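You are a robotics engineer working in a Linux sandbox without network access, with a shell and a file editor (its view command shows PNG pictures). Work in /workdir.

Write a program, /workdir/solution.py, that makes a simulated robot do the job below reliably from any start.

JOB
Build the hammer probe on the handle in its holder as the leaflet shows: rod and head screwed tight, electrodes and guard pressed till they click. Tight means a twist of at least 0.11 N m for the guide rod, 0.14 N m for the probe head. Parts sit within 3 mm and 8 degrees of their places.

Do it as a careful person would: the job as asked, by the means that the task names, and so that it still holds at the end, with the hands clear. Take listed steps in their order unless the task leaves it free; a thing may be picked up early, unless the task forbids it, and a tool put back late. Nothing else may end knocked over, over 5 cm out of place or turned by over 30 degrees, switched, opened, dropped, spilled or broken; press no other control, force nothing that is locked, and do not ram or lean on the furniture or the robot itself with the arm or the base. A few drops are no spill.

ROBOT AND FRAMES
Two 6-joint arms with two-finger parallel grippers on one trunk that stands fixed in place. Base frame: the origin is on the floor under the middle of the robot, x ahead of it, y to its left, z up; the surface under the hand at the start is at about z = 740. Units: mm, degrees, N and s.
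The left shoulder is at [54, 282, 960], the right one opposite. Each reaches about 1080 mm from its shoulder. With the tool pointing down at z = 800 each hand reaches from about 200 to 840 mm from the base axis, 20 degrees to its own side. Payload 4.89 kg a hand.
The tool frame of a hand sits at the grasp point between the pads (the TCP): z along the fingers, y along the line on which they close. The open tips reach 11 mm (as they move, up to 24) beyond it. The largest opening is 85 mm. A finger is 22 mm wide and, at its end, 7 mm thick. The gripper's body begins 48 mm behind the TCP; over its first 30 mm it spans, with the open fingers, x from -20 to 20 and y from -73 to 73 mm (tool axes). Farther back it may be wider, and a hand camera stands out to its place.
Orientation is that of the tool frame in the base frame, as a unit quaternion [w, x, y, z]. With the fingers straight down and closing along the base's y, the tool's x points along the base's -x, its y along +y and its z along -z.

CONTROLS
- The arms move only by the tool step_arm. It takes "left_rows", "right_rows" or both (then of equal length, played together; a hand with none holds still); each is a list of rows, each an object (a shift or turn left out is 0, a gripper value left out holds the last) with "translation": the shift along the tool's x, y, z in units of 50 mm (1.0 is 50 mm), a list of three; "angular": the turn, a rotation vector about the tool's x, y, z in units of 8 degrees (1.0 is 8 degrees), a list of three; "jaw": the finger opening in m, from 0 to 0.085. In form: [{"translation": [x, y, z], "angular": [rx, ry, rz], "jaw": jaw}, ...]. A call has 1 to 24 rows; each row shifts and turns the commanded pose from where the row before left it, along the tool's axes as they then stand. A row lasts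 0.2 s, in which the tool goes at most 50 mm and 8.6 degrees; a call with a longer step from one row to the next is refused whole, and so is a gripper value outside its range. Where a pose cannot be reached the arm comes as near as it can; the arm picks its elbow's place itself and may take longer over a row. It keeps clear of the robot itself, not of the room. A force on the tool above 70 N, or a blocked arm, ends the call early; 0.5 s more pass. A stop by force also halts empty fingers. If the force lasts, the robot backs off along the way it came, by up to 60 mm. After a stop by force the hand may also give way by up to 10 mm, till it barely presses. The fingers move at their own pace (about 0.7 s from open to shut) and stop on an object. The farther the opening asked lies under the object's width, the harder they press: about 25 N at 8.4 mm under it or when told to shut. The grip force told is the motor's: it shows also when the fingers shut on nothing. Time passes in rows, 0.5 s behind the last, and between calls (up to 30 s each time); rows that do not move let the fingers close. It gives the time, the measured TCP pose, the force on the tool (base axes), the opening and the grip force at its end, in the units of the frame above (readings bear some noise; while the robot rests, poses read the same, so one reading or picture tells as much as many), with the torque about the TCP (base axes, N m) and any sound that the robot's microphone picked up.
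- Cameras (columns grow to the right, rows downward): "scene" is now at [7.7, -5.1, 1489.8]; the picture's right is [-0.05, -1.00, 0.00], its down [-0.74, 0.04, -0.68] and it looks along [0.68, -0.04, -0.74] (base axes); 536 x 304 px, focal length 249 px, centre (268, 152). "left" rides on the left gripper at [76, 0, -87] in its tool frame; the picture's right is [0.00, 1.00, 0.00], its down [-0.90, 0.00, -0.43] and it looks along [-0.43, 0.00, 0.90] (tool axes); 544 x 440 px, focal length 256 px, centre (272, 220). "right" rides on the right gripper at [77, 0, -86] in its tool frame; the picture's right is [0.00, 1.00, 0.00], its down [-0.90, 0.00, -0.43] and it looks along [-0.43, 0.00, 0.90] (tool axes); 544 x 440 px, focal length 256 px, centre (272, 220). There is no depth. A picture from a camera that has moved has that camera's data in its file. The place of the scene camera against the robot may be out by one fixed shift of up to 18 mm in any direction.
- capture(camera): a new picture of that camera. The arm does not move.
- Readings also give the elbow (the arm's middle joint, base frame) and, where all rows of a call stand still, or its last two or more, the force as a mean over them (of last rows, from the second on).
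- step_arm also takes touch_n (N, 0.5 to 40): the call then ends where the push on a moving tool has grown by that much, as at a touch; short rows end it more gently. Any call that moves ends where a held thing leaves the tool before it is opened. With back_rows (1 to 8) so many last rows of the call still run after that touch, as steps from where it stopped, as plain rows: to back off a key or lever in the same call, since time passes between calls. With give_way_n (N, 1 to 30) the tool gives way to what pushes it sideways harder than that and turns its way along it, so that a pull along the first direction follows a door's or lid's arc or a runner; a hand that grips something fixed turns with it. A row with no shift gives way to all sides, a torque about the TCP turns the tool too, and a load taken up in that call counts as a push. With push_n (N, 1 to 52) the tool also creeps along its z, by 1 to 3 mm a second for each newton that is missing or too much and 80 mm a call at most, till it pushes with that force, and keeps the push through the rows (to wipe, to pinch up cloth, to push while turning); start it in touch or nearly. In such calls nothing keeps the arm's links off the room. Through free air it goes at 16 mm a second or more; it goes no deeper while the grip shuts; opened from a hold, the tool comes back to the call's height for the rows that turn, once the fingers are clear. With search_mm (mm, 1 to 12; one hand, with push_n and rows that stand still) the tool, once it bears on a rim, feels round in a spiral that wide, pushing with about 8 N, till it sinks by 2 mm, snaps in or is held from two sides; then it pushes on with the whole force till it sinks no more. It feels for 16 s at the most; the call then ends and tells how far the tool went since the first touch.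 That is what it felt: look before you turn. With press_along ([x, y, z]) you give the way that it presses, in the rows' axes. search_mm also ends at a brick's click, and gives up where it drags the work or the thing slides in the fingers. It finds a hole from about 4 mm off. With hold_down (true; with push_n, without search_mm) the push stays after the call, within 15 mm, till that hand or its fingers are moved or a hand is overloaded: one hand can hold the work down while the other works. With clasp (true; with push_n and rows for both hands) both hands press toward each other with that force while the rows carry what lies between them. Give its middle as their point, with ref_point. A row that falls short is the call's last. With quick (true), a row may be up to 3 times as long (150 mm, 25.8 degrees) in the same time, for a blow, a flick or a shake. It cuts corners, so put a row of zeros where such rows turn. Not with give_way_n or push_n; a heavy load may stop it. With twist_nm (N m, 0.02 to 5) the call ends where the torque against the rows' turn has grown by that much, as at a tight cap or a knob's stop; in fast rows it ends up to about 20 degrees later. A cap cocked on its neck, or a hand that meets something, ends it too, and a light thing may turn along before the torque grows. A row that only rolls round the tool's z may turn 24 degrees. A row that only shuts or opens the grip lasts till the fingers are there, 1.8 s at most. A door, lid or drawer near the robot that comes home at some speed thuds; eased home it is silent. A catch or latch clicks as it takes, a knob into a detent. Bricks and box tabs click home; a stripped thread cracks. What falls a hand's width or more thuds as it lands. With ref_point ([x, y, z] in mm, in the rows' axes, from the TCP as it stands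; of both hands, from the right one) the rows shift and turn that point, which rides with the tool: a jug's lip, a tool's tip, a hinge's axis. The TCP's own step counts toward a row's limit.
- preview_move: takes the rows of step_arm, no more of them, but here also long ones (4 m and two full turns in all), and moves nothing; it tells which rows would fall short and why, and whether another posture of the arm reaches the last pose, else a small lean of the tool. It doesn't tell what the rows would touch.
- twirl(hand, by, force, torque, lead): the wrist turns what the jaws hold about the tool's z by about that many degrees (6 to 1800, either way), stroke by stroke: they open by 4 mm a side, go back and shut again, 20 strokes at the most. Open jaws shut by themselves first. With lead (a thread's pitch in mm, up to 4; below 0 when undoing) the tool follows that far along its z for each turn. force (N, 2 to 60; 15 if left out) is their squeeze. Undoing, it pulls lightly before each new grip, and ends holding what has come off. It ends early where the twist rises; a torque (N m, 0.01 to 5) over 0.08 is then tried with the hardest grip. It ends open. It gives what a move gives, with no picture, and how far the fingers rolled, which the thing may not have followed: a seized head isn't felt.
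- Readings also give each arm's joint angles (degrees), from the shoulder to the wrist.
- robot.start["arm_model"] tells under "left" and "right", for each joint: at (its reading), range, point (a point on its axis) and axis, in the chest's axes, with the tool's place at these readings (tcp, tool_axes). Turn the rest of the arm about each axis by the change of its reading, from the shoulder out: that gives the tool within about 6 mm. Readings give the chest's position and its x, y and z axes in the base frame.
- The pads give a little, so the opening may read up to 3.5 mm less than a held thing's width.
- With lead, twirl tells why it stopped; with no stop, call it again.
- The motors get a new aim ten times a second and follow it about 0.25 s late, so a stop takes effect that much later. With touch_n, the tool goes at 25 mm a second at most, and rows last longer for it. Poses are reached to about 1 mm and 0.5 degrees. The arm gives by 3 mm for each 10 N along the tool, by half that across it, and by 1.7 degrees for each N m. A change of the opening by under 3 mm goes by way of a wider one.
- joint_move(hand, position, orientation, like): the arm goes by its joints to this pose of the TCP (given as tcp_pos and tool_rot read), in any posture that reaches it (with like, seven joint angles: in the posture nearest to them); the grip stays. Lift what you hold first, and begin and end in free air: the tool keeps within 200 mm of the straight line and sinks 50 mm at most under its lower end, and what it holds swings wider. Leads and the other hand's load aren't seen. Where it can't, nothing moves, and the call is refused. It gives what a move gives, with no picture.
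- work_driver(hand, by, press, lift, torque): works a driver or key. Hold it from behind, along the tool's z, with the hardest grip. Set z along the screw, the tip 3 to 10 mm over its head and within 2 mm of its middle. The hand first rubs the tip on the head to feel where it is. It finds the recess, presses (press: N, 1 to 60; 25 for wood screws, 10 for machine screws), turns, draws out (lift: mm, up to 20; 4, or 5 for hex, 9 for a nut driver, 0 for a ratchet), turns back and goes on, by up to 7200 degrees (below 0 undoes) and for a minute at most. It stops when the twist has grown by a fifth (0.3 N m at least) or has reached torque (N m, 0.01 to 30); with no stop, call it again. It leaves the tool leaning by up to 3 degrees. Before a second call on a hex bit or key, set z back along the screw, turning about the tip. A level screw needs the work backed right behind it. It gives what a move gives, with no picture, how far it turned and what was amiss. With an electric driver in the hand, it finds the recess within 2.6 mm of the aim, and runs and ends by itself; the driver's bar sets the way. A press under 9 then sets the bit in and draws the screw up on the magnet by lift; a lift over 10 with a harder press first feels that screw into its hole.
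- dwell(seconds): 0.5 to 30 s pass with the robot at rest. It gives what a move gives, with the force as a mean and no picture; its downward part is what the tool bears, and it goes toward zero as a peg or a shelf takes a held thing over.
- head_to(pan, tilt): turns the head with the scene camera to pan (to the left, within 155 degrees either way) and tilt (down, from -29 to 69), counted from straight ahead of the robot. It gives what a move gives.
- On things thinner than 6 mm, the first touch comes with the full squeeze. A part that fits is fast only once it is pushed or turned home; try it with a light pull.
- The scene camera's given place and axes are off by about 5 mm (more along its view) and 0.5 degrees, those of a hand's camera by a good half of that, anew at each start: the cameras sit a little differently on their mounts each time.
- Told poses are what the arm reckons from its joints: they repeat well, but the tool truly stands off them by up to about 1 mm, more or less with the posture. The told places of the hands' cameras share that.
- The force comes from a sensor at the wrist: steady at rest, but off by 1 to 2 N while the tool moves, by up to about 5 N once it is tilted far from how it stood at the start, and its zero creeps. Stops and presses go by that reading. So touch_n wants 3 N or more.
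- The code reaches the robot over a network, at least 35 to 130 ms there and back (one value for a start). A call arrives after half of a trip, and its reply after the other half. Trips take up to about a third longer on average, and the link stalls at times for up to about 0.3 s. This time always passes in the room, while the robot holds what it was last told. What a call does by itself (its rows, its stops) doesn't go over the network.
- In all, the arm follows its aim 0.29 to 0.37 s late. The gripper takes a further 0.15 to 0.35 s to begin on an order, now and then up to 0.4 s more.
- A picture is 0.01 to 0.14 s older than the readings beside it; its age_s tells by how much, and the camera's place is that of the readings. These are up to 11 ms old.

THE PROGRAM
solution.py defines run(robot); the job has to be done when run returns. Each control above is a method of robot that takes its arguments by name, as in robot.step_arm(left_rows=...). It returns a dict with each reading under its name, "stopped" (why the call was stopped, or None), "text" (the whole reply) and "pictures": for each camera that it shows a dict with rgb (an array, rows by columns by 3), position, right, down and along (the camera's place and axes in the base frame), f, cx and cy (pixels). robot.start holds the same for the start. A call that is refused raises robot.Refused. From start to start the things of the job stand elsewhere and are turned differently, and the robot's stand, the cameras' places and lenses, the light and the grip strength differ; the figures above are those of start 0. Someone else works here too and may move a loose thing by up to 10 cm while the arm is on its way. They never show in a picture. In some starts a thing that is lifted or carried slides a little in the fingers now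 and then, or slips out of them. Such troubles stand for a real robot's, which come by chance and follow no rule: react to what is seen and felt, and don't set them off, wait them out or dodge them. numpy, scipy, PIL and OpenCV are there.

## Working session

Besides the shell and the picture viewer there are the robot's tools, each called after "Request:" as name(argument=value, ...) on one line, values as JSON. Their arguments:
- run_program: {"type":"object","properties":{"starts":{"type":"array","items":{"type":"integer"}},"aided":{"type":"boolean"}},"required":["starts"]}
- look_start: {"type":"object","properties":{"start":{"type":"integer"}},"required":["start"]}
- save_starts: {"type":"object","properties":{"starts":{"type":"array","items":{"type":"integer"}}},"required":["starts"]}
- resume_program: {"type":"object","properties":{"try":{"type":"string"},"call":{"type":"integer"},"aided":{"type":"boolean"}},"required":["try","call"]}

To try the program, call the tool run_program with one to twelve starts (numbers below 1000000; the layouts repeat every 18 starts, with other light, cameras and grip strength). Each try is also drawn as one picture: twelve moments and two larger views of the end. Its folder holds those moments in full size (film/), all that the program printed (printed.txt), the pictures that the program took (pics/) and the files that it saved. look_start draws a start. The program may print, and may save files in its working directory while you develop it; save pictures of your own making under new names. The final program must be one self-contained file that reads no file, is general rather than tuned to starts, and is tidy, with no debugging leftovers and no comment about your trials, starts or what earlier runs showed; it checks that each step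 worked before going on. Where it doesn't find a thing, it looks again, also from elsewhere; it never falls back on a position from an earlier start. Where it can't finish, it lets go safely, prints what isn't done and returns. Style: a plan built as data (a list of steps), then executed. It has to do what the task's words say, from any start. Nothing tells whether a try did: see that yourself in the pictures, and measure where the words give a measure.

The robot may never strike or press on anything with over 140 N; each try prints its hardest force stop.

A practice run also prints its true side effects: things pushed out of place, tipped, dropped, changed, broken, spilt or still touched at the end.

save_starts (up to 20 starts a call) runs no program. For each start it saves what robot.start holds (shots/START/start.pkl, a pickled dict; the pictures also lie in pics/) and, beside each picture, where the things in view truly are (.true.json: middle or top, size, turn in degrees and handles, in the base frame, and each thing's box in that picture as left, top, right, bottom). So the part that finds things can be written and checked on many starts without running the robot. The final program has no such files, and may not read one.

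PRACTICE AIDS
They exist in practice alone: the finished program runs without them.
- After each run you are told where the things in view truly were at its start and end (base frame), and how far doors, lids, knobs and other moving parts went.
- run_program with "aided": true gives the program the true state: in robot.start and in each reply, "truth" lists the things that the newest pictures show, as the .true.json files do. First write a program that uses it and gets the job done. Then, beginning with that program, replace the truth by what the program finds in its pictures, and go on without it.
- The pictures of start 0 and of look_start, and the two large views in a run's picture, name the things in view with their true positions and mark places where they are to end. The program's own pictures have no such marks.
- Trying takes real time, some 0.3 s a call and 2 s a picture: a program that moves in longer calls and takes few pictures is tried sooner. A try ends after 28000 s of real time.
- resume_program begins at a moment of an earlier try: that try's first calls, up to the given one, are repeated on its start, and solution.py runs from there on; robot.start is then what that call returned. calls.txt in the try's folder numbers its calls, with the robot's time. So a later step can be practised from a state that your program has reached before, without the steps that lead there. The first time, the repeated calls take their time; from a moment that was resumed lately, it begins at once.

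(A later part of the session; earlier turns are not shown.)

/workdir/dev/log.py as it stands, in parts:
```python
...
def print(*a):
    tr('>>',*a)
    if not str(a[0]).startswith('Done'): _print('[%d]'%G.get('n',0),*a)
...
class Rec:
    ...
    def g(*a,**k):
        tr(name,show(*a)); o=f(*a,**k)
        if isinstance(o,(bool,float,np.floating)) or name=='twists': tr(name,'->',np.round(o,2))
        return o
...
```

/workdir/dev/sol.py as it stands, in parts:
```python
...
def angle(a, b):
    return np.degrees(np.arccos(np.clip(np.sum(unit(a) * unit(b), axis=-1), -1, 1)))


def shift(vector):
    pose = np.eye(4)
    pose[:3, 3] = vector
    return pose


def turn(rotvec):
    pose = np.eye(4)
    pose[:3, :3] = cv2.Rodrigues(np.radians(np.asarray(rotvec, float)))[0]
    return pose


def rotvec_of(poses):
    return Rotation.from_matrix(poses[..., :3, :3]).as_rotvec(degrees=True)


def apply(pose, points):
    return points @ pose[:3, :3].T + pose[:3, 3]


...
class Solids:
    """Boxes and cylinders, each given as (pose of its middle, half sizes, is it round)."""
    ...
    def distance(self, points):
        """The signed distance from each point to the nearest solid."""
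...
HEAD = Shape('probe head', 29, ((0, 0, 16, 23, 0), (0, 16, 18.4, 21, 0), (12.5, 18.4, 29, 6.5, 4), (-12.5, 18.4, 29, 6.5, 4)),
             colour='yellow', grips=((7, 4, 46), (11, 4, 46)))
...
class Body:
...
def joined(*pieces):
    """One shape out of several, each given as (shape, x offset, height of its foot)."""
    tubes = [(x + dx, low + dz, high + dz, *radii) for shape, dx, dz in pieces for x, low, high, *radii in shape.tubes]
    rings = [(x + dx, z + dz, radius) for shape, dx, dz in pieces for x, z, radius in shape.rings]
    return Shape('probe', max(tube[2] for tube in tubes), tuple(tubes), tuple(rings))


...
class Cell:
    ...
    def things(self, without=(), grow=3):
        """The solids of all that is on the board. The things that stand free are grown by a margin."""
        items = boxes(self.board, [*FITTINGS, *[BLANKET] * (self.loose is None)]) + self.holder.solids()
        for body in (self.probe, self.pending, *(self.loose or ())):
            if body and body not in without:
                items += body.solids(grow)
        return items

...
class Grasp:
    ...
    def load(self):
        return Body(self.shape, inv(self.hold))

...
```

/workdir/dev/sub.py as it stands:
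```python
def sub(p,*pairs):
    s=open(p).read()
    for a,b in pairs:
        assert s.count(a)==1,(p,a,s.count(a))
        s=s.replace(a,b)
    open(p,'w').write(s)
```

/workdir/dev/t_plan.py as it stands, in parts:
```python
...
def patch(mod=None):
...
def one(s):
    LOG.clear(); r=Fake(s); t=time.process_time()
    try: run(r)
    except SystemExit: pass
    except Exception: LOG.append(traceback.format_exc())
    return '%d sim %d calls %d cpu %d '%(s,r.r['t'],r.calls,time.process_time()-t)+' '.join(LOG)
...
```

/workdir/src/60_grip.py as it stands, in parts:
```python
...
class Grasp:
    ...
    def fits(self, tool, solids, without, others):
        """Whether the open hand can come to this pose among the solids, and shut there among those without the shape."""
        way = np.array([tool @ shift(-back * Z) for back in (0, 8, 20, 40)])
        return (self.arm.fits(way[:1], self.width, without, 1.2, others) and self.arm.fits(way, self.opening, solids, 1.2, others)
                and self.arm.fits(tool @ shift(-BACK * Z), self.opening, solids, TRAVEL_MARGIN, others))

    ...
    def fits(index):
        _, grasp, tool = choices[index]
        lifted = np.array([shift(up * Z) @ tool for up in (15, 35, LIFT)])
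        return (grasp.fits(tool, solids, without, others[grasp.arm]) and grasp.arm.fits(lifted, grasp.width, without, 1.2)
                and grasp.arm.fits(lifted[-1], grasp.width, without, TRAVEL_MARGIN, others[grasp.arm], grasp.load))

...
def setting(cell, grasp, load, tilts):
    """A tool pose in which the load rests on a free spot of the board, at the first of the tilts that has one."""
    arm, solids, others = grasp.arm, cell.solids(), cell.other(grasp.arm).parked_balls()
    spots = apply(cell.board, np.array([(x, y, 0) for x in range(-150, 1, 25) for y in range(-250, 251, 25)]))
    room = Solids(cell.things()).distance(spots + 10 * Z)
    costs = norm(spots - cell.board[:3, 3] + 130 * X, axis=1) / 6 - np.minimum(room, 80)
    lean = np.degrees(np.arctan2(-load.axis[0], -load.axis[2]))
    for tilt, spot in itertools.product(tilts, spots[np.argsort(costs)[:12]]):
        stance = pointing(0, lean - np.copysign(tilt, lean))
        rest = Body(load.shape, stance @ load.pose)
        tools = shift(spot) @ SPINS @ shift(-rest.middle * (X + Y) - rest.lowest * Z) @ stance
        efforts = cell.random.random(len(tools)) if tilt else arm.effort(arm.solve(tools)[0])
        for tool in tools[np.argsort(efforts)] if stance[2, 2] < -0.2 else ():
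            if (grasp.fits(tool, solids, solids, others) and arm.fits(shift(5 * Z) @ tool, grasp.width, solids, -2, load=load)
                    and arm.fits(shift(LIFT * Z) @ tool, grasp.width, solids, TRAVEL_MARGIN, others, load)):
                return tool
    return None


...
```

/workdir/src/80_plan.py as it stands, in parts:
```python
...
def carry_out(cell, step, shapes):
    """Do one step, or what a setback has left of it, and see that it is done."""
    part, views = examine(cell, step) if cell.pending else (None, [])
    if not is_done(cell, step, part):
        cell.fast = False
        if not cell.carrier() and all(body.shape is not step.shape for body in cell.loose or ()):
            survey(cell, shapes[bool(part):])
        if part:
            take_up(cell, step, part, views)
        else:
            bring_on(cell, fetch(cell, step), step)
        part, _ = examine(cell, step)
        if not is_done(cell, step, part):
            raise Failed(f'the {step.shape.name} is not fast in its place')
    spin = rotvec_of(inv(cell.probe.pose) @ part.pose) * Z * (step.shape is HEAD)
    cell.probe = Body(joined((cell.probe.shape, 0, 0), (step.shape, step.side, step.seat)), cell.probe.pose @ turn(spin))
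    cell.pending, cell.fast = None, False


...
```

```bash
cd /workdir && cat dev/t_plan.py dev/t_fall.py dev/drop.py dev/log.py dev/summ.py dev/build.py
```

```text
import sys,time,json,traceback,numpy as np
import sol
from sol import *
from fake import Fake
from multiprocessing import Pool
SH={'buffer':BUFFER,'weight':WEIGHT,'head':HEAD,'electrode':ELECTRODE,'guard':GUARD,'rod':ROD}
LOG=[]
def world(cell,T,mod=None):
    H=[t for t in T if t['name']=='probe handle'][0]['centre']; cell.settle(shift((H[0],H[1],749))); L=[]
    for t in T:
        s=SH.get(t['name'].split()[-1])
        if s is None: continue
        R=turn(90*X) if s is ROD else turn(Y*t['tilt']*np.sign(t['centre'][0]-H[0]))@turn(Z*t['yaw'])
        b=Body(s,shift(t['centre'])@R@shift(-Z*s.height/2))
        b.pose=shift(Z*max(0,cell.floor(b.middle)-b.lowest-1.5))@b.pose
        if all(norm(b.middle-o.middle)>8 for o in L): L.append(b)
    for s,n in((ELECTRODE,2),(BUFFER,2)):
        while sum(b.shape is s for b in L)<n: L.append(Body(s,cell.board@shift((-60,-120-40*len(L)%70,0))))
    if not any(b.shape is ROD for b in L): L.append(Body(ROD,cell.board@IN_CRADLES))
    return L
def patch(mod=None):
    def survey(cell,shapes):
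        if cell.probe is None:
            cell.all=world(cell,cell.robot.start['truth'])
            if mod: mod(cell)
            cell.loose=list(cell.all); cell.calibrated=True
        else: raise SystemExit
        for a in cell.arms: a.park()
    sol.survey=survey
    sol.Cell.look=lambda c,a:type('V',(),dict(eye=apply(a.pose,CAMERA),behind=lambda s,b:s))()
    def inspect(cell,part):
        v=cell.observe(cell.nearest(part.middle),part.middle,CLOSE_SHOTS,without=[part])
        if len(v)<2: LOG.append('FEWVIEWS')
        return v
    sol.inspect=inspect; sol.confirm=lambda *a:None; sol.sight_probe=lambda *a:None; sol.Arm.sight_load=lambda *a:None
    def shut(g,squeeze=None):
        g.arm.set_gap(g.width); 
        tag='%s:%s%s%s%s'%(g.shape.name.split()[-1][:3],g.arm.name[0],int(g.lean) or '','o'*bool(g.offset),'n'*(g.play<6))+('@%d'%g.height if g.height!=g.shape.grips[0][0] else '')
        if not LOG or LOG[-1]!=tag: LOG.append(tag)
    sol.Grasp.shut=shut
    def examine(cell,step):
        if cell.setbacks and cell.loose is None: raise SystemExit
        cell.fast=True
        cell.pending = step.room(cell)
        target = step.place(cell, step.seat + step.shape.height / 2)[:3, 3]
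        if len(cell.observe(cell.nearest(target), target, ((200, (35, 60)), (200, (45, 75))), without=[cell.probe,cell.pending]))<2: LOG.append('FEWEXAM')
        return Body(step.shape,step.place(cell)@turn(Z*cell.random.uniform(0,360))),[]
    sol.examine=examine
    tw=iter(np.arange(10000)*0.05); sol.twists=lambda c,a:next(tw)*np.ones(2)
    class Snd(list):
        done=False
    ci=sol.Cell.__init__
    def init(c,r): ci(c,r); c.sounds=Snd()
    sol.Cell.__init__=init
    sol.Cell.latched=lambda c:True
    rd=sol.Arm.reading
    sol.holds=lambda *a:True
    for n in('set_down','hand_over'):
        def w(*a,f=getattr(sol,n),n=n): LOG.append(n.upper()); return f(*a)
        setattr(sol,n,w)
    ct=sol.choose_tightening
    def ctw(*a): r=ct(*a); LOG.append('span%d'%r[2]); return r
    sol.choose_tightening=ctw
    wt=sol.watch
    def ww(c,a,*t):
        p=c.other(a).pose; wt(c,a,*t)
        if (p==c.other(a).pose).all(): LOG.append('NOWATCH')
    sol.watch=ww
    sol.print=lambda *a: a[0].startswith('Done') or LOG.append('\n  !! '+' '.join(a))
def one(s):
    LOG.clear(); r=Fake(s); t=time.process_time()
    try: run(r)
    except SystemExit: pass
    except Exception: LOG.append(traceback.format_exc())
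    return '%d sim %d calls %d cpu %d '%(s,r.r['t'],r.calls,time.process_time()-t)+' '.join(LOG)
if __name__=='__main__':
    patch()
    with Pool(2) as p:
        for o in p.imap(one,[int(a) for a in sys.argv[1:]] or range(18)): print(o,flush=True)
import sys,time,collections
from t_plan import *
def setup(seed,k,how):
    rng=np.random.default_rng(seed); r=Fake(seed%18); cell=Cell(r)
    L=world(cell,r.start['truth']); cell.calibrated=True
    for st in PLAN[:k]:
        L.remove(next(b for b in L if b.shape is st.shape))
        cell.probe=Body(joined((cell.probe.shape,0,0),(st.shape,st.side,st.seat)),cell.probe.pose@turn(Z*rng.uniform(0,360)*(st.shape is HEAD)))
    step=PLAN[k]; sh=step.shape
    L=[b for b in L if b.shape is not sh]; cell.loose=L
    S=Solids(cell.things(grow=0))
    while True:
        near=rng.random()<0.4
        p=apply(cell.board,np.array([*(rng.uniform(-90,90,2) if near else rng.uniform((-230,-300),(170,300))),0]))
        tilt={'up':0,'down':180,'lie':90}[how]
        if how=='lie': tilt={'guide rod':94,'electrode':90,'probe head':90}.get(sh.name,90)
        b=Body(sh,turn(Z*rng.uniform(0,360))@turn(tilt*Y)@turn(Z*rng.uniform(0,360))@shift(-Z*sh.height/2))
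        b.pose=shift(p*(X+Y)+Z*(cell.floor(p)-b.lowest))@b.pose
        B=b.balls(); pts=np.array([b.at(0),b.at(sh.height),*B[:,:3]])
        if (S.distance(B[:,:3])-B[:,3]).min()>0 and np.ptp(cell.floor(pts))==0 and (sh is ROD or np.ptp(cell.floor(p+sh.radius*np.array([X,-X,Y,-Y])))==0): break
    cell.loose.append(b); gap=(S.distance(B[:,:3])-B[:,3]).min()
    for a in cell.arms: a.park()
    return r,cell,step,b,gap
def one(a):
    import signal
    def h(*x): raise TimeoutError
    signal.signal(signal.SIGALRM,h); signal.alarm(100)
    try: return one_(a)
    except TimeoutError: return a[1],a[2],False,'seed %d TIMEOUT '%a[0]+' '.join(LOG)+' '+' '.join(f.name for f in traceback.extract_tb(sys.exc_info()[2]))
    finally: signal.alarm(0)
def one_(a):
    seed,k,how=a; LOG.clear(); r,cell,step,b,gap=setup(seed,k,how); at=apply(inv(cell.board),b.middle); t=time.process_time(); ok=True
    sh=sol.shove
    def shv(c,p):
        ln=sol.Arm.line; moves=[]
        def line(a,goal,step=15,**o):
            if step==4: moves.append(goal[:3,3]-a.pose[:3,3]); LOG.append('SHOVE%d'%angle(goal[:3,2],-Z))
            return ln(a,goal,step,**o)
        sol.Arm.line=line; sh(c,p); sol.Arm.line=ln
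        if moves: p.pose=shift(unit(moves[0])*70)@p.pose
        else: LOG.append('NOSHOVE')
    sol.shove=shv
    for cell.setbacks in range(3):
        try: bring_on(cell,fetch(cell,step),step); ok=True; break
        except Failed as e:
            LOG.append('!! '+str(e).replace('neither hand can get at the','')); ok=False; stand_back(cell)
            if 'NOSHOVE' in LOG: break
    sol.shove=sh
    return k,how,ok,'seed %d at %s gap %d cpu %d '%(seed,np.round(at[:2]),gap,time.process_time()-t)+' '.join(LOG)
if __name__=='__main__':
    patch(); n=int(sys.argv[1])
    cases=[(int(x.split(':')[0]),x.split(':')[1]) for x in sys.argv[2:]]
    with Pool(2) as p:
        for k,how in cases:
            R=p.map(one,[(s,k,how) for s in range(n)],1)
            print(PLAN[k].shape.name,how,sum(r[2] for r in R),'/',n,'| setdown',sum('SET_DOWN' in r[3] for r in R),'handover',sum('HAND_OVER' in r[3] for r in R),flush=True)
            for r in R:
                if not r[2] or '!!' in r[3] or 'SET_DOWN' in r[3] and how=='lie' and k!=4: print('    ',r[2],r[3],flush=True)
def prepare(robot):
    cell=Cell(robot); shapes=[s.shape for s in PLAN]; survey(cell,shapes)
    rng=np.random.default_rng(int(cell.board[1,3]*10)%1000)
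    for part in list(cell.loose):
        if part.shape not in DROP: continue
        try:
            arm=pick(cell,part,[lambda g:True])
            for _ in range(30):
                p=apply(cell.board,np.array([rng.uniform(-130,60),arm.side*rng.uniform(40,200),rng.uniform(90,190)]))
                d=turn(Z*rng.uniform(0,360))[:3,0]
                goal=shift(p-arm.held.middle)@about(arm.held.middle,d*rng.uniform(10,45))@arm.pose
                if arm.fits(goal,60,cell.solids(),25,cell.other(arm).present_balls(),arm.load) and Solids(cell.things()).distance(np.array([[p[0],p[1],760]]))[0]>35: break
            arm.travel(goal); name=part.shape.name; op=arm.grasp.opening; arm.load=arm.grasp=None
            arm.set_gap(op+10); robot.dwell(seconds=2); tr('DROPPED',name,r1(p))
            v=cell.observe(arm,p*(X+Y)+749*Z,[(330,(0,30))])
            T=[t for t in cell.readings.get('truth',[]) if t['name']==NAMES[name]]
            _print('dropped',name,'from',np.round(p),[(t['centre'],t['tilt']) for t in T])
            arm.park()
        except Failed as e:
            _print('prepare',e); stand_back(cell)
    for a in cell.arms: a.park()
    G['start']=dict(cell.readings); G['skip']=SKIP
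    if SKIP: survey(cell,shapes)
DROP=(ROD,BUFFER,WEIGHT,HEAD,ELECTRODE,GUARD); SKIP=True
# ---- dev logging trailer
import pickle,time,sys,traceback,builtins,os
TR=[]; REC=[]; VIS=[]; G={}
def tr(*a):
    TR.append('%d %.0f '%(G.get('n',0),G.get('t',0))+' '.join(str(x) for x in a))
def r1(x): return np.round(np.asarray(x,float),1).tolist()
_print=builtins.print
def print(*a):
    tr('>>',*a)
    if not str(a[0]).startswith('Done'): _print('[%d]'%G.get('n',0),*a)
NAMES={'guide rod':'guide rod','buffer':'rubber buffer','slide weight':'slide weight','probe head':'probe head','electrode':'electrode','guard':'electrode guard','handle':'probe handle'}
def truth_err(body):
    T=[t for t in G.get('truth',{}).values() if t['name']==NAMES.get(body.shape.name,'probe handle')]
    if not T: return ''
    mid=body.at(39) if body.shape.name=='probe' else body.middle
    t=min(T,key=lambda t:norm(mid-t['centre']))
    return 'err%s tilt %.0f/%s yaw %.0f/%s'%(r1(mid-t['centre']),angle(body.axis,Z),t['tilt'],np.degrees(np.arctan2(body.pose[1,0],body.pose[0,0])),t['yaw'])
class Rec:
    def __init__(s,r): s.r=r; s.start=G.get('start',r.start); s.Refused=r.Refused
    def __getattr__(s,k):
        def f(**a):
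            G['n']=G.get('n',0)+1
            try: o=getattr(s.r,k)(**a)
            except s.r.Refused as e: tr('REFUSED',k,e); raise
            G['t']=o.get('t',G.get('t',0))
            if o.get('truth'):
                names={t['name'] for t in o['truth']}
                old={kk:t for kk,t in G.get('truth',{}).items() if t['name'] not in names}
                G['truth']={**old,**{(t['name'],i):t for i,t in enumerate(o['truth'])}} if k=='capture' else G.get('truth',{})
            oo={kk:v for kk,v in o.items() if kk!='pictures'}
            if k=='capture':
                pic=dict(o['pictures'][a['camera']]); pic['rgb']=cv2.imencode('.jpg',pic['rgb'],[cv2.IMWRITE_JPEG_QUALITY,98,cv2.IMWRITE_JPEG_SAMPLING_FACTOR,cv2.IMWRITE_JPEG_SAMPLING_FACTOR_444])[1]; oo['pic']=pic
                o['pictures'][a['camera']]['idx']=G['n']
            REC.append((G['n'],k,a,oo))
            if k=='step_arm':
                h='left' if 'left_rows' in a else 'right'; rows=a[h+'_rows']
                heard=[l for l in o['text'].splitlines() if l.startswith('heard')]
                oth='right' if h=='left' else 'left'
                tr('  ',h[0],len(rows),{kk:v for kk,v in a.items() if not kk.endswith('_rows')} or '',('jaw %.1f'%(rows[0]['jaw']*1000)) if 'jaw' in rows[0] else '',
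                   'p',r1(o[h+'_tcp_pos']),'F',r1(o[h+'_ft_force']),'Tz',o[h+'_ft_torque'][2],'oF',r1(o[oth+'_ft_force']),o[oth+'_ft_torque'][2],'gap',o[h+'_finger_gap'],o[h+'_grip_force'],(o['stopped'] or '')[:60],*heard)
            return o
        return f
_vi=View.__init__
def _vinit(s,picture,arm): _vi(s,picture,arm); s.idx=picture.get('idx')
View.__init__=_vinit
def dump(x):
    if isinstance(x,View): return ('view',x.idx,x.arm.name,x.arm.mount.copy(),x.screens.astype(np.float32))
    if isinstance(x,Body): return ('body',tuple(getattr(x.shape,f) for f in x.shape.__dataclass_fields__),x.pose.copy())
    if isinstance(x,(list,tuple)): return [dump(y) for y in x]
    if isinstance(x,Cell): return ('cell',x.board.copy(),dump(x.probe),dump(x.loose))
    if isinstance(x,Shape): return ('shape',x.name)
    if isinstance(x,(Arm,Grasp)) or callable(x): return None
    return x
_refine=refine
def refine(body,views,*a,**k):
    out,score=_refine(body,views,*a,**k); who=sys._getframe(1).f_code.co_name
    if who not in('best_fit',):
        VIS.append(('refine',who,G['n'],dump([body,views]),a,k,dump(out),score))
        tr('refine',who,body.shape.name,[v.idx for v in views],'score %.2f'%score,'moved',r1(out.middle-body.middle),'%.1f'%angle(out.axis,body.axis),truth_err(out))
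    return out,score
_best=best_fit
def best_fit(guesses,views,span,ok):
    b,m=_best(guesses,views,span,ok); cell=views[0].arm.cell
    if sys._getframe(1).f_code.co_name!='find_parts':
        VIS.append(('best_fit',sys._getframe(1).f_code.co_name,G['n'],dump([cell,guesses[0],views]),span,{},dump(b),m))
        tr('best_fit' if sys._getframe(1).f_code.co_name=='inspect' else 'refine examine',guesses[0].shape.name,[v.idx for v in views],'merit %.2f'%m,b and truth_err(b))
    return b,m
_fp=find_parts
def find_parts(cell,views,shapes):
    VIS.append(('find_parts','',G['n'],dump([cell,views,shapes])))
    o=_fp(cell,views,shapes)
    for b in cell.loose: tr('found',b.shape.name,r1(b.middle),truth_err(b))
    tr('missing',[s.name for s in o]); return o
def _wrap(name,show=lambda *a:''):
    f=globals()[name]
    def g(*a,**k):
        tr(name,show(*a)); o=f(*a,**k)
        if isinstance(o,(bool,float,np.floating)) or name=='twists': tr(name,'->',np.round(o,2))
        return o
    globals()[name]=g
for _n in('survey','find_station','inspect','set_down','hand_over','hold_handle','watch','tighten','examine','stand_back','twists','let_go','holds','take_up','press'):
    if _n in globals(): _wrap(_n)
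_wrap('take',lambda c,g,*a:(g.arm.name,g.shape.name,g.height,g.lean,g.offset,g.play))
_co=carry_out
def carry_out(cell,step,*a):
    tr('=====',step.text)
    G.setdefault('states',{})[G.get('n',0)]=dict(step=[s.text for s in PLAN].index(step.text),cell=dump(cell),mounts=[x.mount.copy() for x in cell.arms])
    return _co(cell,step,*a)
def undump(x,views=None):
    if isinstance(x,tuple) and x[0]=='body':
        known={s.name:s for s in(HANDLE,ROD,BUFFER,WEIGHT,HEAD,ELECTRODE,GUARD)}
        return Body(known.get(x[1][0]) or Shape(*x[1]),x[2])
    if isinstance(x,list): return [undump(y) for y in x]
    return x
_run=run
def run(robot):
    t0=time.time()
    try:
        if 'prepare' in globals(): prepare(Rec(robot))
        if not G.get('skip'): _run(Rec(robot))
    except Exception: _print(traceback.format_exc()[-900:]); tr(traceback.format_exc())
    finally:
        open('trace.txt','w').write('\n'.join(TR)+'\n')
        pickle.dump(dict(rec=REC,vis=VIS,states=G.get('states'),start={k:v for k,v in robot.start.items() if k!='pictures'}),open('rec.pkl','wb'))
        _print('sim %.0f real %.0f cpu %.0f calls %d'%(G.get('t',0),time.time()-t0,time.process_time(),G.get('n',0)))
import sys,re,glob,collections,numpy as np
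S=collections.defaultdict(list)
for d in sorted(sum((glob.glob(f'/workdir/runs/{a}_start*') for a in sys.argv[1:]),[])):
    try: L=open(d+'/trace.txt').read().splitlines()
    except OSError: continue
    for l in L:
        m=re.match(r'(\d+) \d+ (refine (\S+)|best_fit) (.+?) \[([\d, ]+)\] (?:score|merit) ([\d.]+).*?(?:err\[(.*?)\] tilt (\d+)/(\d+)|$)',l)
        if m and m[3]!='<genexpr>':
            e=np.array(eval('['+m[7]+']')) if m[7] else np.zeros(3)
            S[(m[3] or 'best_fit')+('1' if m[3]=='confirm' and ',' not in m[5] else ''),m[4]].append((float(m[6]),np.hypot(*e[:2]),abs(e[2]),abs(int(m[8] or 0)-int(m[9] or 0)),d.split('/')[-1].replace('_start','/')+':'+m[1]))
for k,v in sorted(S.items()):
    a=np.array([x[:4] for x in v])
    print('%-12s %-12s n%3d score %.2f..%.2f (%s) xy %.1f max %.1f (%s) z max %.1f (%s) tilt %d'%(*k,len(v),a[:,0].min(),np.median(a[:,0]),v[a[:,0].argmin()][4],np.median(a[:,1]),a[:,1].max(),v[a[:,1].argmax()][4],a[:,2].max(),v[a[:,2].argmax()][4],a[:,3].max()))
import glob,sys
src=''.join(open(f).read() for f in sorted(glob.glob('/workdir/src/*.py')))
open('/workdir/dev/sol.py','w').write(src.rstrip()+'\n')
for t in sys.argv[1:]: src+='\n\n'+open(t).read()
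open('/workdir/solution.py','w').write(src.rstrip()+'\n')
```

```bash
cd /workdir && cat > /tmp/e.py <<'EOF'
from sub import sub
sub('/workdir/src/80_plan.py',
("""    spin = rotvec_of(inv(cell.probe.pose) @ part.pose) * Z * (step.shape is HEAD)
    cell.probe = Body(joined((cell.probe.shape, 0, 0), (step.shape, step.side, step.seat)), cell.probe.pose @ turn(spin))
""",
"""    pose = cell.probe.pose
    if step.shape is HEAD:  # the probe's x is to point at the far socket, which is filled first
        pose = pose @ turn(rotvec_of(inv(pose) @ part.pose) * Z)
        pose = pose @ turn(180 * Z * (pose[0, 0] < 0))
    cell.probe = Body(joined((cell.probe.shape, 0, 0), (step.shape, step.side, step.seat)), pose)
"""))
sub('/workdir/dev/t_fall.py',("rng.uniform(0,360)*(st.shape is HEAD)","rng.uniform(-90,90)*(st.shape is HEAD)"))
EOF
dev/py /tmp/e.py; python dev/build.py; time dev/py dev/t_plan.py
```

```text
0 sim 650 calls 302 cpu 15 rod:l90@69 HAND_OVER rod:r han:l50 rod:r span24 rod:r50@25 buf:l wei:l buf:r hea:l han:r50 hea:l ele:l ele:r gua:l24
1 sim 658 calls 303 cpu 14 rod:l90@69 HAND_OVER rod:r han:l50 rod:r span24 rod:r50@25 buf:l wei:l buf:r hea:r han:l50 hea:r ele:l ele:r gua:r
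2 sim 667 calls 304 cpu 13 rod:l-90@69 HAND_OVER rod:r han:l50 rod:r span24 rod:r50@25 buf:r wei:l buf:l hea:r han:l50 hea:r ele:r gua:r
3 sim 672 calls 307 cpu 15 rod:l90@69 HAND_OVER rod:r han:l50 rod:r span24 rod:r50@25 buf:r wei:l buf:l hea:r han:l50 hea:r ele:r gua:r
4 sim 643 calls 301 cpu 14 rod:l90@69 HAND_OVER rod:r han:l50 rod:r span24 rod:r50@25 buf:r wei:l buf:r hea:l han:r42 hea:l ele:r gua:r
5 sim 651 calls 301 cpu 14 rod:l90@69 HAND_OVER rod:r han:l50 rod:r span24 rod:r50@25 buf:l wei:l12 buf:r hea:r han:l50 hea:r ele:r gua:r
6 sim 653 calls 304 cpu 13 rod:l-90@69 HAND_OVER rod:r han:l50 rod:r span24 rod:r50@25 buf:l wei:l buf:r hea:l han:r50 hea:l ele:l ele:r gua:l
7 sim 638 calls 295 cpu 13 rod:l90@69 HAND_OVER rod:r han:l50 rod:r span24 rod:r50@25 buf:r24@8 wei:l buf:r hea:r han:l50 hea:r ele:r gua:r
8 sim 652 calls 297 cpu 13 rod:l90@69 HAND_OVER rod:r han:l50 rod:r span24 rod:r50@25 buf:l wei:l12 buf:r hea:r han:l50 hea:r ele:r gua:r
9 sim 653 calls 305 cpu 14 rod:l90@69 HAND_OVER rod:r han:l50 rod:r span24 rod:r50@25 buf:l wei:l buf:r hea:r han:l50 hea:r ele:r gua:r
10 sim 647 calls 303 cpu 14 rod:l90@69 HAND_OVER rod:r han:l50 rod:r span24 rod:r50@25 buf:r wei:l buf:r hea:r han:l50 hea:r ele:r gua:r
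11 sim 693 calls 316 cpu 75 rod:l90@69 HAND_OVER rod:r han:l50 rod:r span24 rod:r50@25 buf:r wei:l buf:l hea:r12 SET_DOWN hea:r han:l50 hea:r ele:r ele:l gua:r
12 sim 718 calls 335 cpu 86 rod:l-90@69 HAND_OVER rod:r han:l50 rod:r span24 rod:r50@25 buf:l wei:l buf:l hea:r24 SET_DOWN hea:r90 HAND_OVER hea:l han:r50 hea:l ele:l12 ele:l gua:r
13 sim 670 calls 306 cpu 13 rod:l90@69 HAND_OVER rod:r han:l50 rod:r span24 rod:r50@25 buf:r12 wei:l buf:l hea:l han:r50 hea:l ele:l24 ele:r gua:r
14 sim 689 calls 317 cpu 40 rod:l90@69 HAND_OVER rod:r han:l50 rod:r span24 rod:r50@25 buf:r wei:l buf:l hea:r12 SET_DOWN hea:r han:l50 hea:r ele:l12 ele:l gua:r
15 sim 707 calls 324 cpu 76 rod:l90@69 HAND_OVER rod:r han:l50 rod:r span24 rod:r50@25 buf:r wei:l buf:l hea:l24 SET_DOWN hea:r90 HAND_OVER hea:l han:r50 hea:l ele:r gua:r
16 sim 640 calls 292 cpu 12 rod:l90@69 HAND_OVER rod:r han:l50 rod:r span24 rod:r50@25 buf:r12o wei:l buf:r hea:l han:r50 hea:l ele:r gua:r
17 sim 665 calls 300 cpu 13 rod:l-90@69 HAND_OVER rod:r han:l50 rod:r span24 rod:r50@25 buf:l wei:l buf:r hea:l han:r50 hea:l ele:r ele:l gua:l
real	4m17.911s
user	7m55.089s
sys	0m0.335s
```

```bash
cd /workdir && cat > dev/t_dbg.py <<'EOF'
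from t_plan import *
patch()
st=sol.setting
def s2(cell,grasp,load,tilts):
    t=time.process_time(); r=st(cell,grasp,load,tilts)
    print('setting',grasp.arm.name,grasp.height,grasp.lean,grasp.offset,grasp.play,tilts,'->',None if r is None else np.round(angle((r@load.pose)[:3,2],Z)),'%.1f'%(time.process_time()-t),flush=True)
    return r
sol.setting=s2
cp=sol.choose_pick
def cp2(cell,part,uses):
    t=time.process_time(); g,tool=cp(cell,part,uses); print('choose',part.shape.name,np.round(apply(inv(cell.board),part.middle)),'tilt %.0f'%angle(part.axis,Z),g.arm.name,g.height,g.lean,g.offset,g.play,'%.1f'%(time.process_time()-t),flush=True); return g,tool
sol.choose_pick=cp2
print(one(int(sys.argv[1])))
EOF
(dev/py dev/t_dbg.py 12 > /tmp/a.txt &  dev/py dev/t_dbg.py 15 > /tmp/b.txt; wait); cat /tmp/a.txt /tmp/b.txt | cut -c1-200
```

```text
choose guide rod [-121.  163.   22.] tilt 90 left 69 -90 0 9 7.4
choose buffer [80. 11.  6.] tilt 0 left 6 0 0 9 0.8
choose slide weight [-111.  -74.   31.] tilt 0 left 45 0 0 9 0.4
choose buffer [-191.  105.    6.] tilt 0 left 6 0 0 9 0.2
setting right 7 24 0 9 [0] -> None 0.3
setting right 11 24 0 9 [0] -> None 1.3
setting right 7 24 6 9 [0] -> None 1.2
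setting right 7 36 0 9 [0] -> None 0.3
setting right 7 -36 0 9 [0] -> None 0.4
setting right 7 24 8 9 [0] -> None 1.4
setting right 11 36 0 9 [0] -> None 1.1
setting right 11 24 6 9 [0] -> None 1.3
setting right 7 36 6 9 [0] -> None 1.2
setting right 7 48 0 9 [0] -> None 0.3
setting right 11 -36 0 9 [0] -> None 1.0
setting right 11 24 8 9 [0] -> None 1.1
setting right 7 36 8 9 [0] -> None 1.0
setting right 7 -48 0 9 [0] -> None 0.3
setting right 7 -36 -6 9 [0] -> None 1.0
setting right 7 -36 -8 9 [0] -> None 1.0
setting right 11 48 0 9 [0] -> None 0.3
setting right 11 36 6 9 [0] -> None 1.0
setting right 7 48 6 9 [0] -> None 0.7
setting right 11 36 8 9 [0] -> None 1.1
setting right 11 -48 0 9 [0] -> None 0.3
setting right 11 -36 -6 9 [0] -> None 1.1
setting right 7 48 8 9 [0] -> None 0.8
setting right 7 -48 -6 9 [0] -> None 0.9
setting right 11 -36 -8 9 [0] -> None 1.1
setting right 7 -48 -8 9 [0] -> None 0.8
setting right 11 48 6 9 [0] -> None 0.7
setting right 11 60 0 9 [0] -> None 0.3
setting right 7 60 6 9 [0] -> None 0.2
setting right 11 48 8 9 [0] -> None 0.7
setting right 11 -48 -6 9 [0] -> None 0.7
setting right 7 60 8 9 [0] -> None 0.2
setting right 11 -60 0 9 [0] -> None 0.2
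setting right 7 -60 -6 9 [0] -> None 0.4
setting right 11 -48 -8 9 [0] -> None 0.7
setting right 11 60 6 9 [0] -> None 0.2
setting right 7 -60 -8 9 [0] -> None 0.5
setting right 11 60 8 9 [0] -> None 0.2
setting right 11 -60 -6 9 [0] -> None 0.5
setting left 11 60 0 9 [0] -> None 0.3
setting left 11 -60 0 9 [0] -> None 0.2
setting left 7 60 6 9 [0] -> None 0.3
setting right 11 -60 -8 9 [0] -> None 0.6
setting left 7 -60 -6 9 [0] -> None 0.5
setting left 7 60 8 9 [0] -> None 0.3
setting left 7 -60 -8 9 [0] -> None 0.5
setting left 11 60 6 9 [0] -> None 0.3
setting left 11 -60 -6 9 [0] -> None 0.6
setting left 11 60 8 9 [0] -> None 0.3
setting left 11 -60 -8 9 [0] -> None 0.6
choose probe head [ 147. -244.   13.] tilt 21 right 7 24 0 9 36.5
setting right 7 24 0 9 [0] -> None 0.3
setting right 7 24 0 9 (0, 90, 180, 55) -> 90.0 0.3
setting right 7 60 0 9 [0] -> None 0.2
setting right 7 48 0 9 [0] -> None 0.2
setting right 7 -60 0 9 [0] -> None 0.2
setting right 7 36 0 9 [0] -> None 0.2
setting right 7 -48 0 9 [0] -> None 0.2
setting right 7 -36 0 9 [0] -> None 0.2
setting right 11 60 0 9 [0] -> None 0.2
setting right 7 60 6 9 [0] -> None 0.2
setting right 11 48 0 9 [0] -> None 0.2
setting right 11 -60 0 9 [0] -> None 0.2
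setting right 7 48 6 9 [0] -> None 0.4
setting left 7 -60 0 9 [0] -> None 0.3
setting right 7 -60 -6 9 [0] -> None 0.3
setting right 7 60 8 9 [0] -> None 0.2
setting right 11 36 0 9 [0] -> None 0.6
setting right 11 -48 0 9 [0] -> None 0.2
setting left 7 -48 0 9 [0] -> None 0.3
setting right 7 36 6 9 [0] -> None 0.6
setting right 7 -48 -6 9 [0] -> None 0.4
setting right 7 48 8 9 [0] -> None 0.4
setting right 11 -36 0 9 [0] -> None 0.6
setting right 7 -60 -8 9 [0] -> None 0.3
setting left 7 -36 0 9 [0] -> None 0.4
setting right 11 60 6 9 [0] -> None 0.2
setting right 7 36 8 9 [0] -> None 0.6
setting right 7 -48 -8 9 [0] -> None 0.5
setting left 7 36 0 9 [0] -> None 0.4
setting right 11 48 6 9 [0] -> None 0.5
setting left 11 -60 0 9 [0] -> None 0.3
setting right 11 -60 -6 9 [0] -> None 0.3
setting right 11 60 8 9 [0] -> None 0.2
setting left 7 -60 -6 9 [0] -> None 0.4
setting left 11 -48 0 9 [0] -> None 0.3
setting right 11 36 6 9 [0] -> None 0.6
setting right 11 -48 -6 9 [0] -> None 0.4
setting right 11 48 8 9 [0] -> None 0.5
setting left 7 -48 -6 9 [0] -> None 0.9
setting right 11 -60 -8 9 [0] -> None 0.3
setting left 11 -36 0 9 [0] -> None 1.0
setting left 7 -60 -8 9 [0] -> None 0.4
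setting right 11 36 8 9 [0] -> None 0.6
setting right 11 -48 -8 9 [0] -> None 0.4
setting left 7 -48 -8 9 [0] -> None 0.9
setting left 11 36 0 9 [0] -> None 1.0
setting left 11 -60 -6 9 [0] -> None 0.3
setting left 11 -48 -6 9 [0] -> None 0.8
setting left 11 -60 -8 9 [0] -> None 0.4
setting left 11 -48 -8 9 [0] -> None 0.6
choose probe head [ -75. -100.   21.] tilt 90 right 7 90 0 9 25.9
choose electrode [-14.  69.  22.] tilt 0 left 17.5 12 0 9 0.4
choose electrode [-148.  -28.   22.] tilt 0 left 17.5 0 0 9 0.3
choose guard [105. -65.  28.] tilt 0 right 38 0 0 9 0.1
12 sim 718 calls 335 cpu 81 rod:l-90@69 HAND_OVER rod:r han:l50 rod:r span24 rod:r50@25 buf:l wei:l buf:l hea:r24 SET_DOWN hea:r90 HAND_OVER hea:l han:r50 hea:l ele:l12 ele:l gua:r
choose guide rod [-121.  163.   22.] tilt 90 left 69 90 0 9 6.9
choose buffer [102. -25.   6.] tilt 0 right 6 0 0 9 0.5
choose slide weight [-74.  96.  31.] tilt 0 left 45 0 0 9 0.2
choose buffer [-187.   62.    6.] tilt 0 left 6 0 0 9 0.2
setting left 7 24 0 9 [0] -> None 0.3
setting left 11 24 0 9 [0] -> None 1.2
setting left 7 24 6 9 [0] -> None 1.1
setting left 7 -36 0 9 [0] -> None 0.3
setting left 7 36 0 9 [0] -> None 0.3
setting left 7 24 8 9 [0] -> None 1.1
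setting left 11 36 0 9 [0] -> None 1.0
setting left 11 24 6 9 [0] -> None 1.2
setting left 11 -36 0 9 [0] -> None 1.0
setting left 7 36 6 9 [0] -> None 1.0
setting left 7 -36 -6 9 [0] -> None 1.0
setting left 7 -48 0 9 [0] -> None 0.3
setting left 7 48 0 9 [0] -> None 0.3
setting left 11 24 8 9 [0] -> None 1.3
setting left 7 36 8 9 [0] -> None 0.9
setting left 7 -36 -8 9 [0] -> None 1.2
setting left 11 36 6 9 [0] -> None 1.1
setting left 11 48 0 9 [0] -> None 0.3
setting left 11 -36 -6 9 [0] -> None 0.9
setting left 11 -48 0 9 [0] -> None 0.2
setting left 7 48 6 9 [0] -> None 0.8
setting left 7 -48 -6 9 [0] -> None 0.8
setting left 11 36 8 9 [0] -> None 1.0
setting left 11 -36 -8 9 [0] -> None 1.0
setting left 7 48 8 9 [0] -> None 0.8
setting left 7 -48 -8 9 [0] -> None 0.8
setting left 11 48 6 9 [0] -> None 0.9
setting left 11 60 0 9 [0] -> None 0.2
setting left 11 -48 -6 9 [0] -> None 0.8
setting left 11 -60 0 9 [0] -> None 0.2
setting left 7 60 6 9 [0] -> None 0.3
setting left 7 -60 -6 9 [0] -> None 0.6
setting left 11 48 8 9 [0] -> None 0.9
setting left 11 -48 -8 9 [0] -> None 0.9
setting left 7 60 8 9 [0] -> None 0.3
setting left 7 -60 -8 9 [0] -> None 0.6
setting left 11 60 6 9 [0] -> None 0.2
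setting left 11 -60 -6 9 [0] -> None 0.6
setting left 11 60 8 9 [0] -> None 0.3
setting left 11 -60 -8 9 [0] -> None 0.6
setting right 7 -60 -8 9 [0] -> None 0.6
setting right 11 -60 -6 9 [0] -> None 0.5
setting right 11 -60 -8 9 [0] -> None 0.6
choose probe head [156. 118.  11.] tilt 15 left 7 24 0 9 33.1
setting left 7 24 0 9 [0] -> None 0.3
setting left 7 24 0 9 (0, 90, 180, 55) -> 90.0 0.3
setting right 7 60 0 9 [0] -> None 0.3
setting right 7 48 0 9 [0] -> None 0.3
setting right 7 -60 0 9 [0] -> None 0.3
setting right 7 36 0 9 [0] -> None 0.3
setting right 7 -48 0 9 [0] -> None 0.2
setting right 11 60 0 9 [0] -> None 0.2
setting right 7 60 6 9 [0] -> None 0.2
setting right 11 48 0 9 [0] -> None 0.3
setting right 11 -60 0 9 [0] -> None 0.3
setting right 7 48 6 9 [0] -> None 0.6
setting right 7 60 8 9 [0] -> None 0.3
setting left 7 -60 0 9 [0] -> None 0.2
setting left 7 60 0 9 [0] -> None 0.2
setting right 7 -60 -6 9 [0] -> None 0.4
setting right 11 36 0 9 [0] -> None 0.8
setting right 11 -48 0 9 [0] -> None 0.3
setting left 7 -48 0 9 [0] -> None 0.3
setting left 7 48 0 9 [0] -> None 0.3
setting right 7 48 8 9 [0] -> None 0.6
setting right 7 -48 -6 9 [0] -> None 0.6
setting right 7 -60 -8 9 [0] -> None 0.4
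setting left 7 36 0 9 [0] -> None 0.3
setting right 11 60 6 9 [0] -> None 0.3
setting left 7 24 0 9 [0] -> None 0.3
setting right 11 48 6 9 [0] -> None 0.6
setting left 11 -60 0 9 [0] -> None 0.2
setting right 11 60 8 9 [0] -> None 0.2
setting left 11 60 0 9 [0] -> None 0.2
setting right 11 -60 -6 9 [0] -> None 0.4
setting left 7 -60 -6 9 [0] -> None 0.3
setting left 11 -48 0 9 [0] -> None 0.2
setting left 7 60 6 9 [0] -> None 0.2
setting left 11 48 0 9 [0] -> None 0.2
setting right 11 48 8 9 [0] -> None 0.6
setting left 7 -48 -6 9 [0] -> None 0.5
setting left 7 48 6 9 [0] -> None 0.5
setting right 11 -60 -8 9 [0] -> None 0.4
setting left 11 36 0 9 [0] -> None 0.8
setting left 7 -60 -8 9 [0] -> None 0.4
setting left 7 60 8 9 [0] -> None 0.3
setting left 7 36 6 9 [0] -> None 1.0
setting left 11 24 0 9 [0] -> None 1.1
setting left 7 48 8 9 [0] -> None 0.5
setting left 7 24 6 9 [0] -> None 1.0
setting left 7 36 8 9 [0] -> None 0.9
setting left 11 -60 -6 9 [0] -> None 0.4
setting left 11 60 6 9 [0] -> None 0.2
setting left 11 48 6 9 [0] -> None 0.6
setting left 11 -60 -8 9 [0] -> None 0.4
setting left 11 60 8 9 [0] -> None 0.2
setting left 11 36 6 9 [0] -> None 0.9
setting left 11 48 8 9 [0] -> None 0.6
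setting left 11 36 8 9 [0] -> None 0.9
choose probe head [-125.  -25.   21.] tilt 90 right 7 90 0 9 29.8
choose electrode [ -73. -177.   22.] tilt 0 right 17.5 0 0 9 0.3
choose electrode [-209.    3.   13.] tilt 0 right 17.5 0 0 9 0.4
choose guard [ 119. -124.   28.] tilt 0 right 38 0 0 9 0.1
15 sim 706 calls 325 cpu 79 rod:l90@69 HAND_OVER rod:r han:l50 rod:r span24 rod:r50@25 buf:r wei:l buf:l hea:l24 SET_DOWN hea:r90 HAND_OVER hea:l han:r50 hea:l ele:r gua:r
```

```bash
cd /workdir && cat > /tmp/e.py <<'EOF'
from sub import sub
sub('/workdir/src/60_grip.py',
("""    room = Solids(cell.things()).distance(spots + 10 * Z)
    costs = norm(spots - cell.board[:3, 3] + 130 * X, axis=1) / 6 - np.minimum(room, 80)
""",
"""    things = Solids(cell.things())
    costs = norm(spots - cell.board[:3, 3] + 130 * X, axis=1) / 6 - np.minimum(things.distance(spots + 10 * Z), 80)
"""),
("""arm.fits(shift(5 * Z) @ tool, grasp.width, solids, -2, load=load)""","""arm.fits(tool, grasp.width, things, 1.2, load=load)"""))
EOF
dev/py /tmp/e.py; python dev/build.py; (dev/py dev/t_dbg.py 12 > /tmp/a.txt &  dev/py dev/t_dbg.py 15 > /tmp/b.txt; wait); cat /tmp/a.txt /tmp/b.txt | cut -c1-200; dev/py dev/t_plan.py 11 14
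```

```text
choose guide rod [-121.  163.   22.] tilt 90 left 69 -90 0 9 7.8
choose buffer [80. 11.  6.] tilt 0 left 6 0 0 9 0.6
choose slide weight [-111.  -74.   31.] tilt 0 left 45 0 0 9 0.2
choose buffer [-191.  105.    6.] tilt 0 left 6 0 0 9 0.2
setting right 7 24 0 9 [0] -> None 0.3
setting right 11 24 0 9 [0] -> 0.0 0.0
choose probe head [ 147. -244.   13.] tilt 21 right 11 24 0 9 4.1
setting right 11 24 0 9 [0] -> 0.0 0.0
setting right 11 24 0 9 (0, 90, 180, 55) -> 0.0 0.0
choose probe head [ -75. -100.   12.] tilt 0 right 7 0 0 9 0.2
choose electrode [-14.  69.  22.] tilt 0 left 17.5 12 0 9 0.5
choose electrode [-148.  -28.   22.] tilt 0 left 17.5 0 0 9 0.3
choose guard [105. -65.  28.] tilt 0 right 38 0 0 9 0.2
12 sim 684 calls 318 cpu 18 rod:l-90@69 HAND_OVER rod:r han:l50 rod:r span24 rod:r50@25 buf:l wei:l buf:l hea:r24@11 SET_DOWN hea:r han:l50 hea:r ele:l12 ele:l gua:r
choose guide rod [-121.  163.   22.] tilt 90 left 69 90 0 9 6.6
choose buffer [102. -25.   6.] tilt 0 right 6 0 0 9 0.5
choose slide weight [-74.  96.  31.] tilt 0 left 45 0 0 9 0.2
choose buffer [-187.   62.    6.] tilt 0 left 6 0 0 9 0.3
setting left 7 24 0 9 [0] -> None 0.3
setting left 11 24 0 9 [0] -> 0.0 0.0
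choose probe head [156. 118.  11.] tilt 15 left 11 24 0 9 3.3
setting left 11 24 0 9 [0] -> 0.0 0.0
setting left 11 24 0 9 (0, 90, 180, 55) -> 0.0 0.0
choose probe head [-125.  -25.   12.] tilt 0 right 7 0 0 9 0.3
choose electrode [ -73. -177.   22.] tilt 0 right 17.5 0 0 9 0.4
choose electrode [-209.    3.   13.] tilt 0 right 17.5 0 0 9 0.4
choose guard [ 119. -124.   28.] tilt 0 right 38 0 0 9 0.1
15 sim 685 calls 317 cpu 16 rod:l90@69 HAND_OVER rod:r han:l50 rod:r span24 rod:r50@25 buf:r wei:l buf:l hea:l24@11 SET_DOWN hea:r han:l50 hea:r ele:r gua:r
11 sim 678 calls 312 cpu 17 rod:l90@69 HAND_OVER rod:r han:l50 rod:r span24 rod:r50@25 buf:r wei:l buf:l hea:r12 SET_DOWN hea:r han:l50 hea:r ele:r ele:l gua:r
14 sim 688 calls 318 cpu 15 rod:l90@69 HAND_OVER rod:r han:l50 rod:r span24 rod:r50@25 buf:r wei:l buf:l hea:r12 SET_DOWN hea:r han:l50 hea:r ele:l12 ele:l gua:r
```

```bash
cd /workdir && python dev/build.py dev/log.py && cp -r src dev/src_v3
```

```text
(no output)
```

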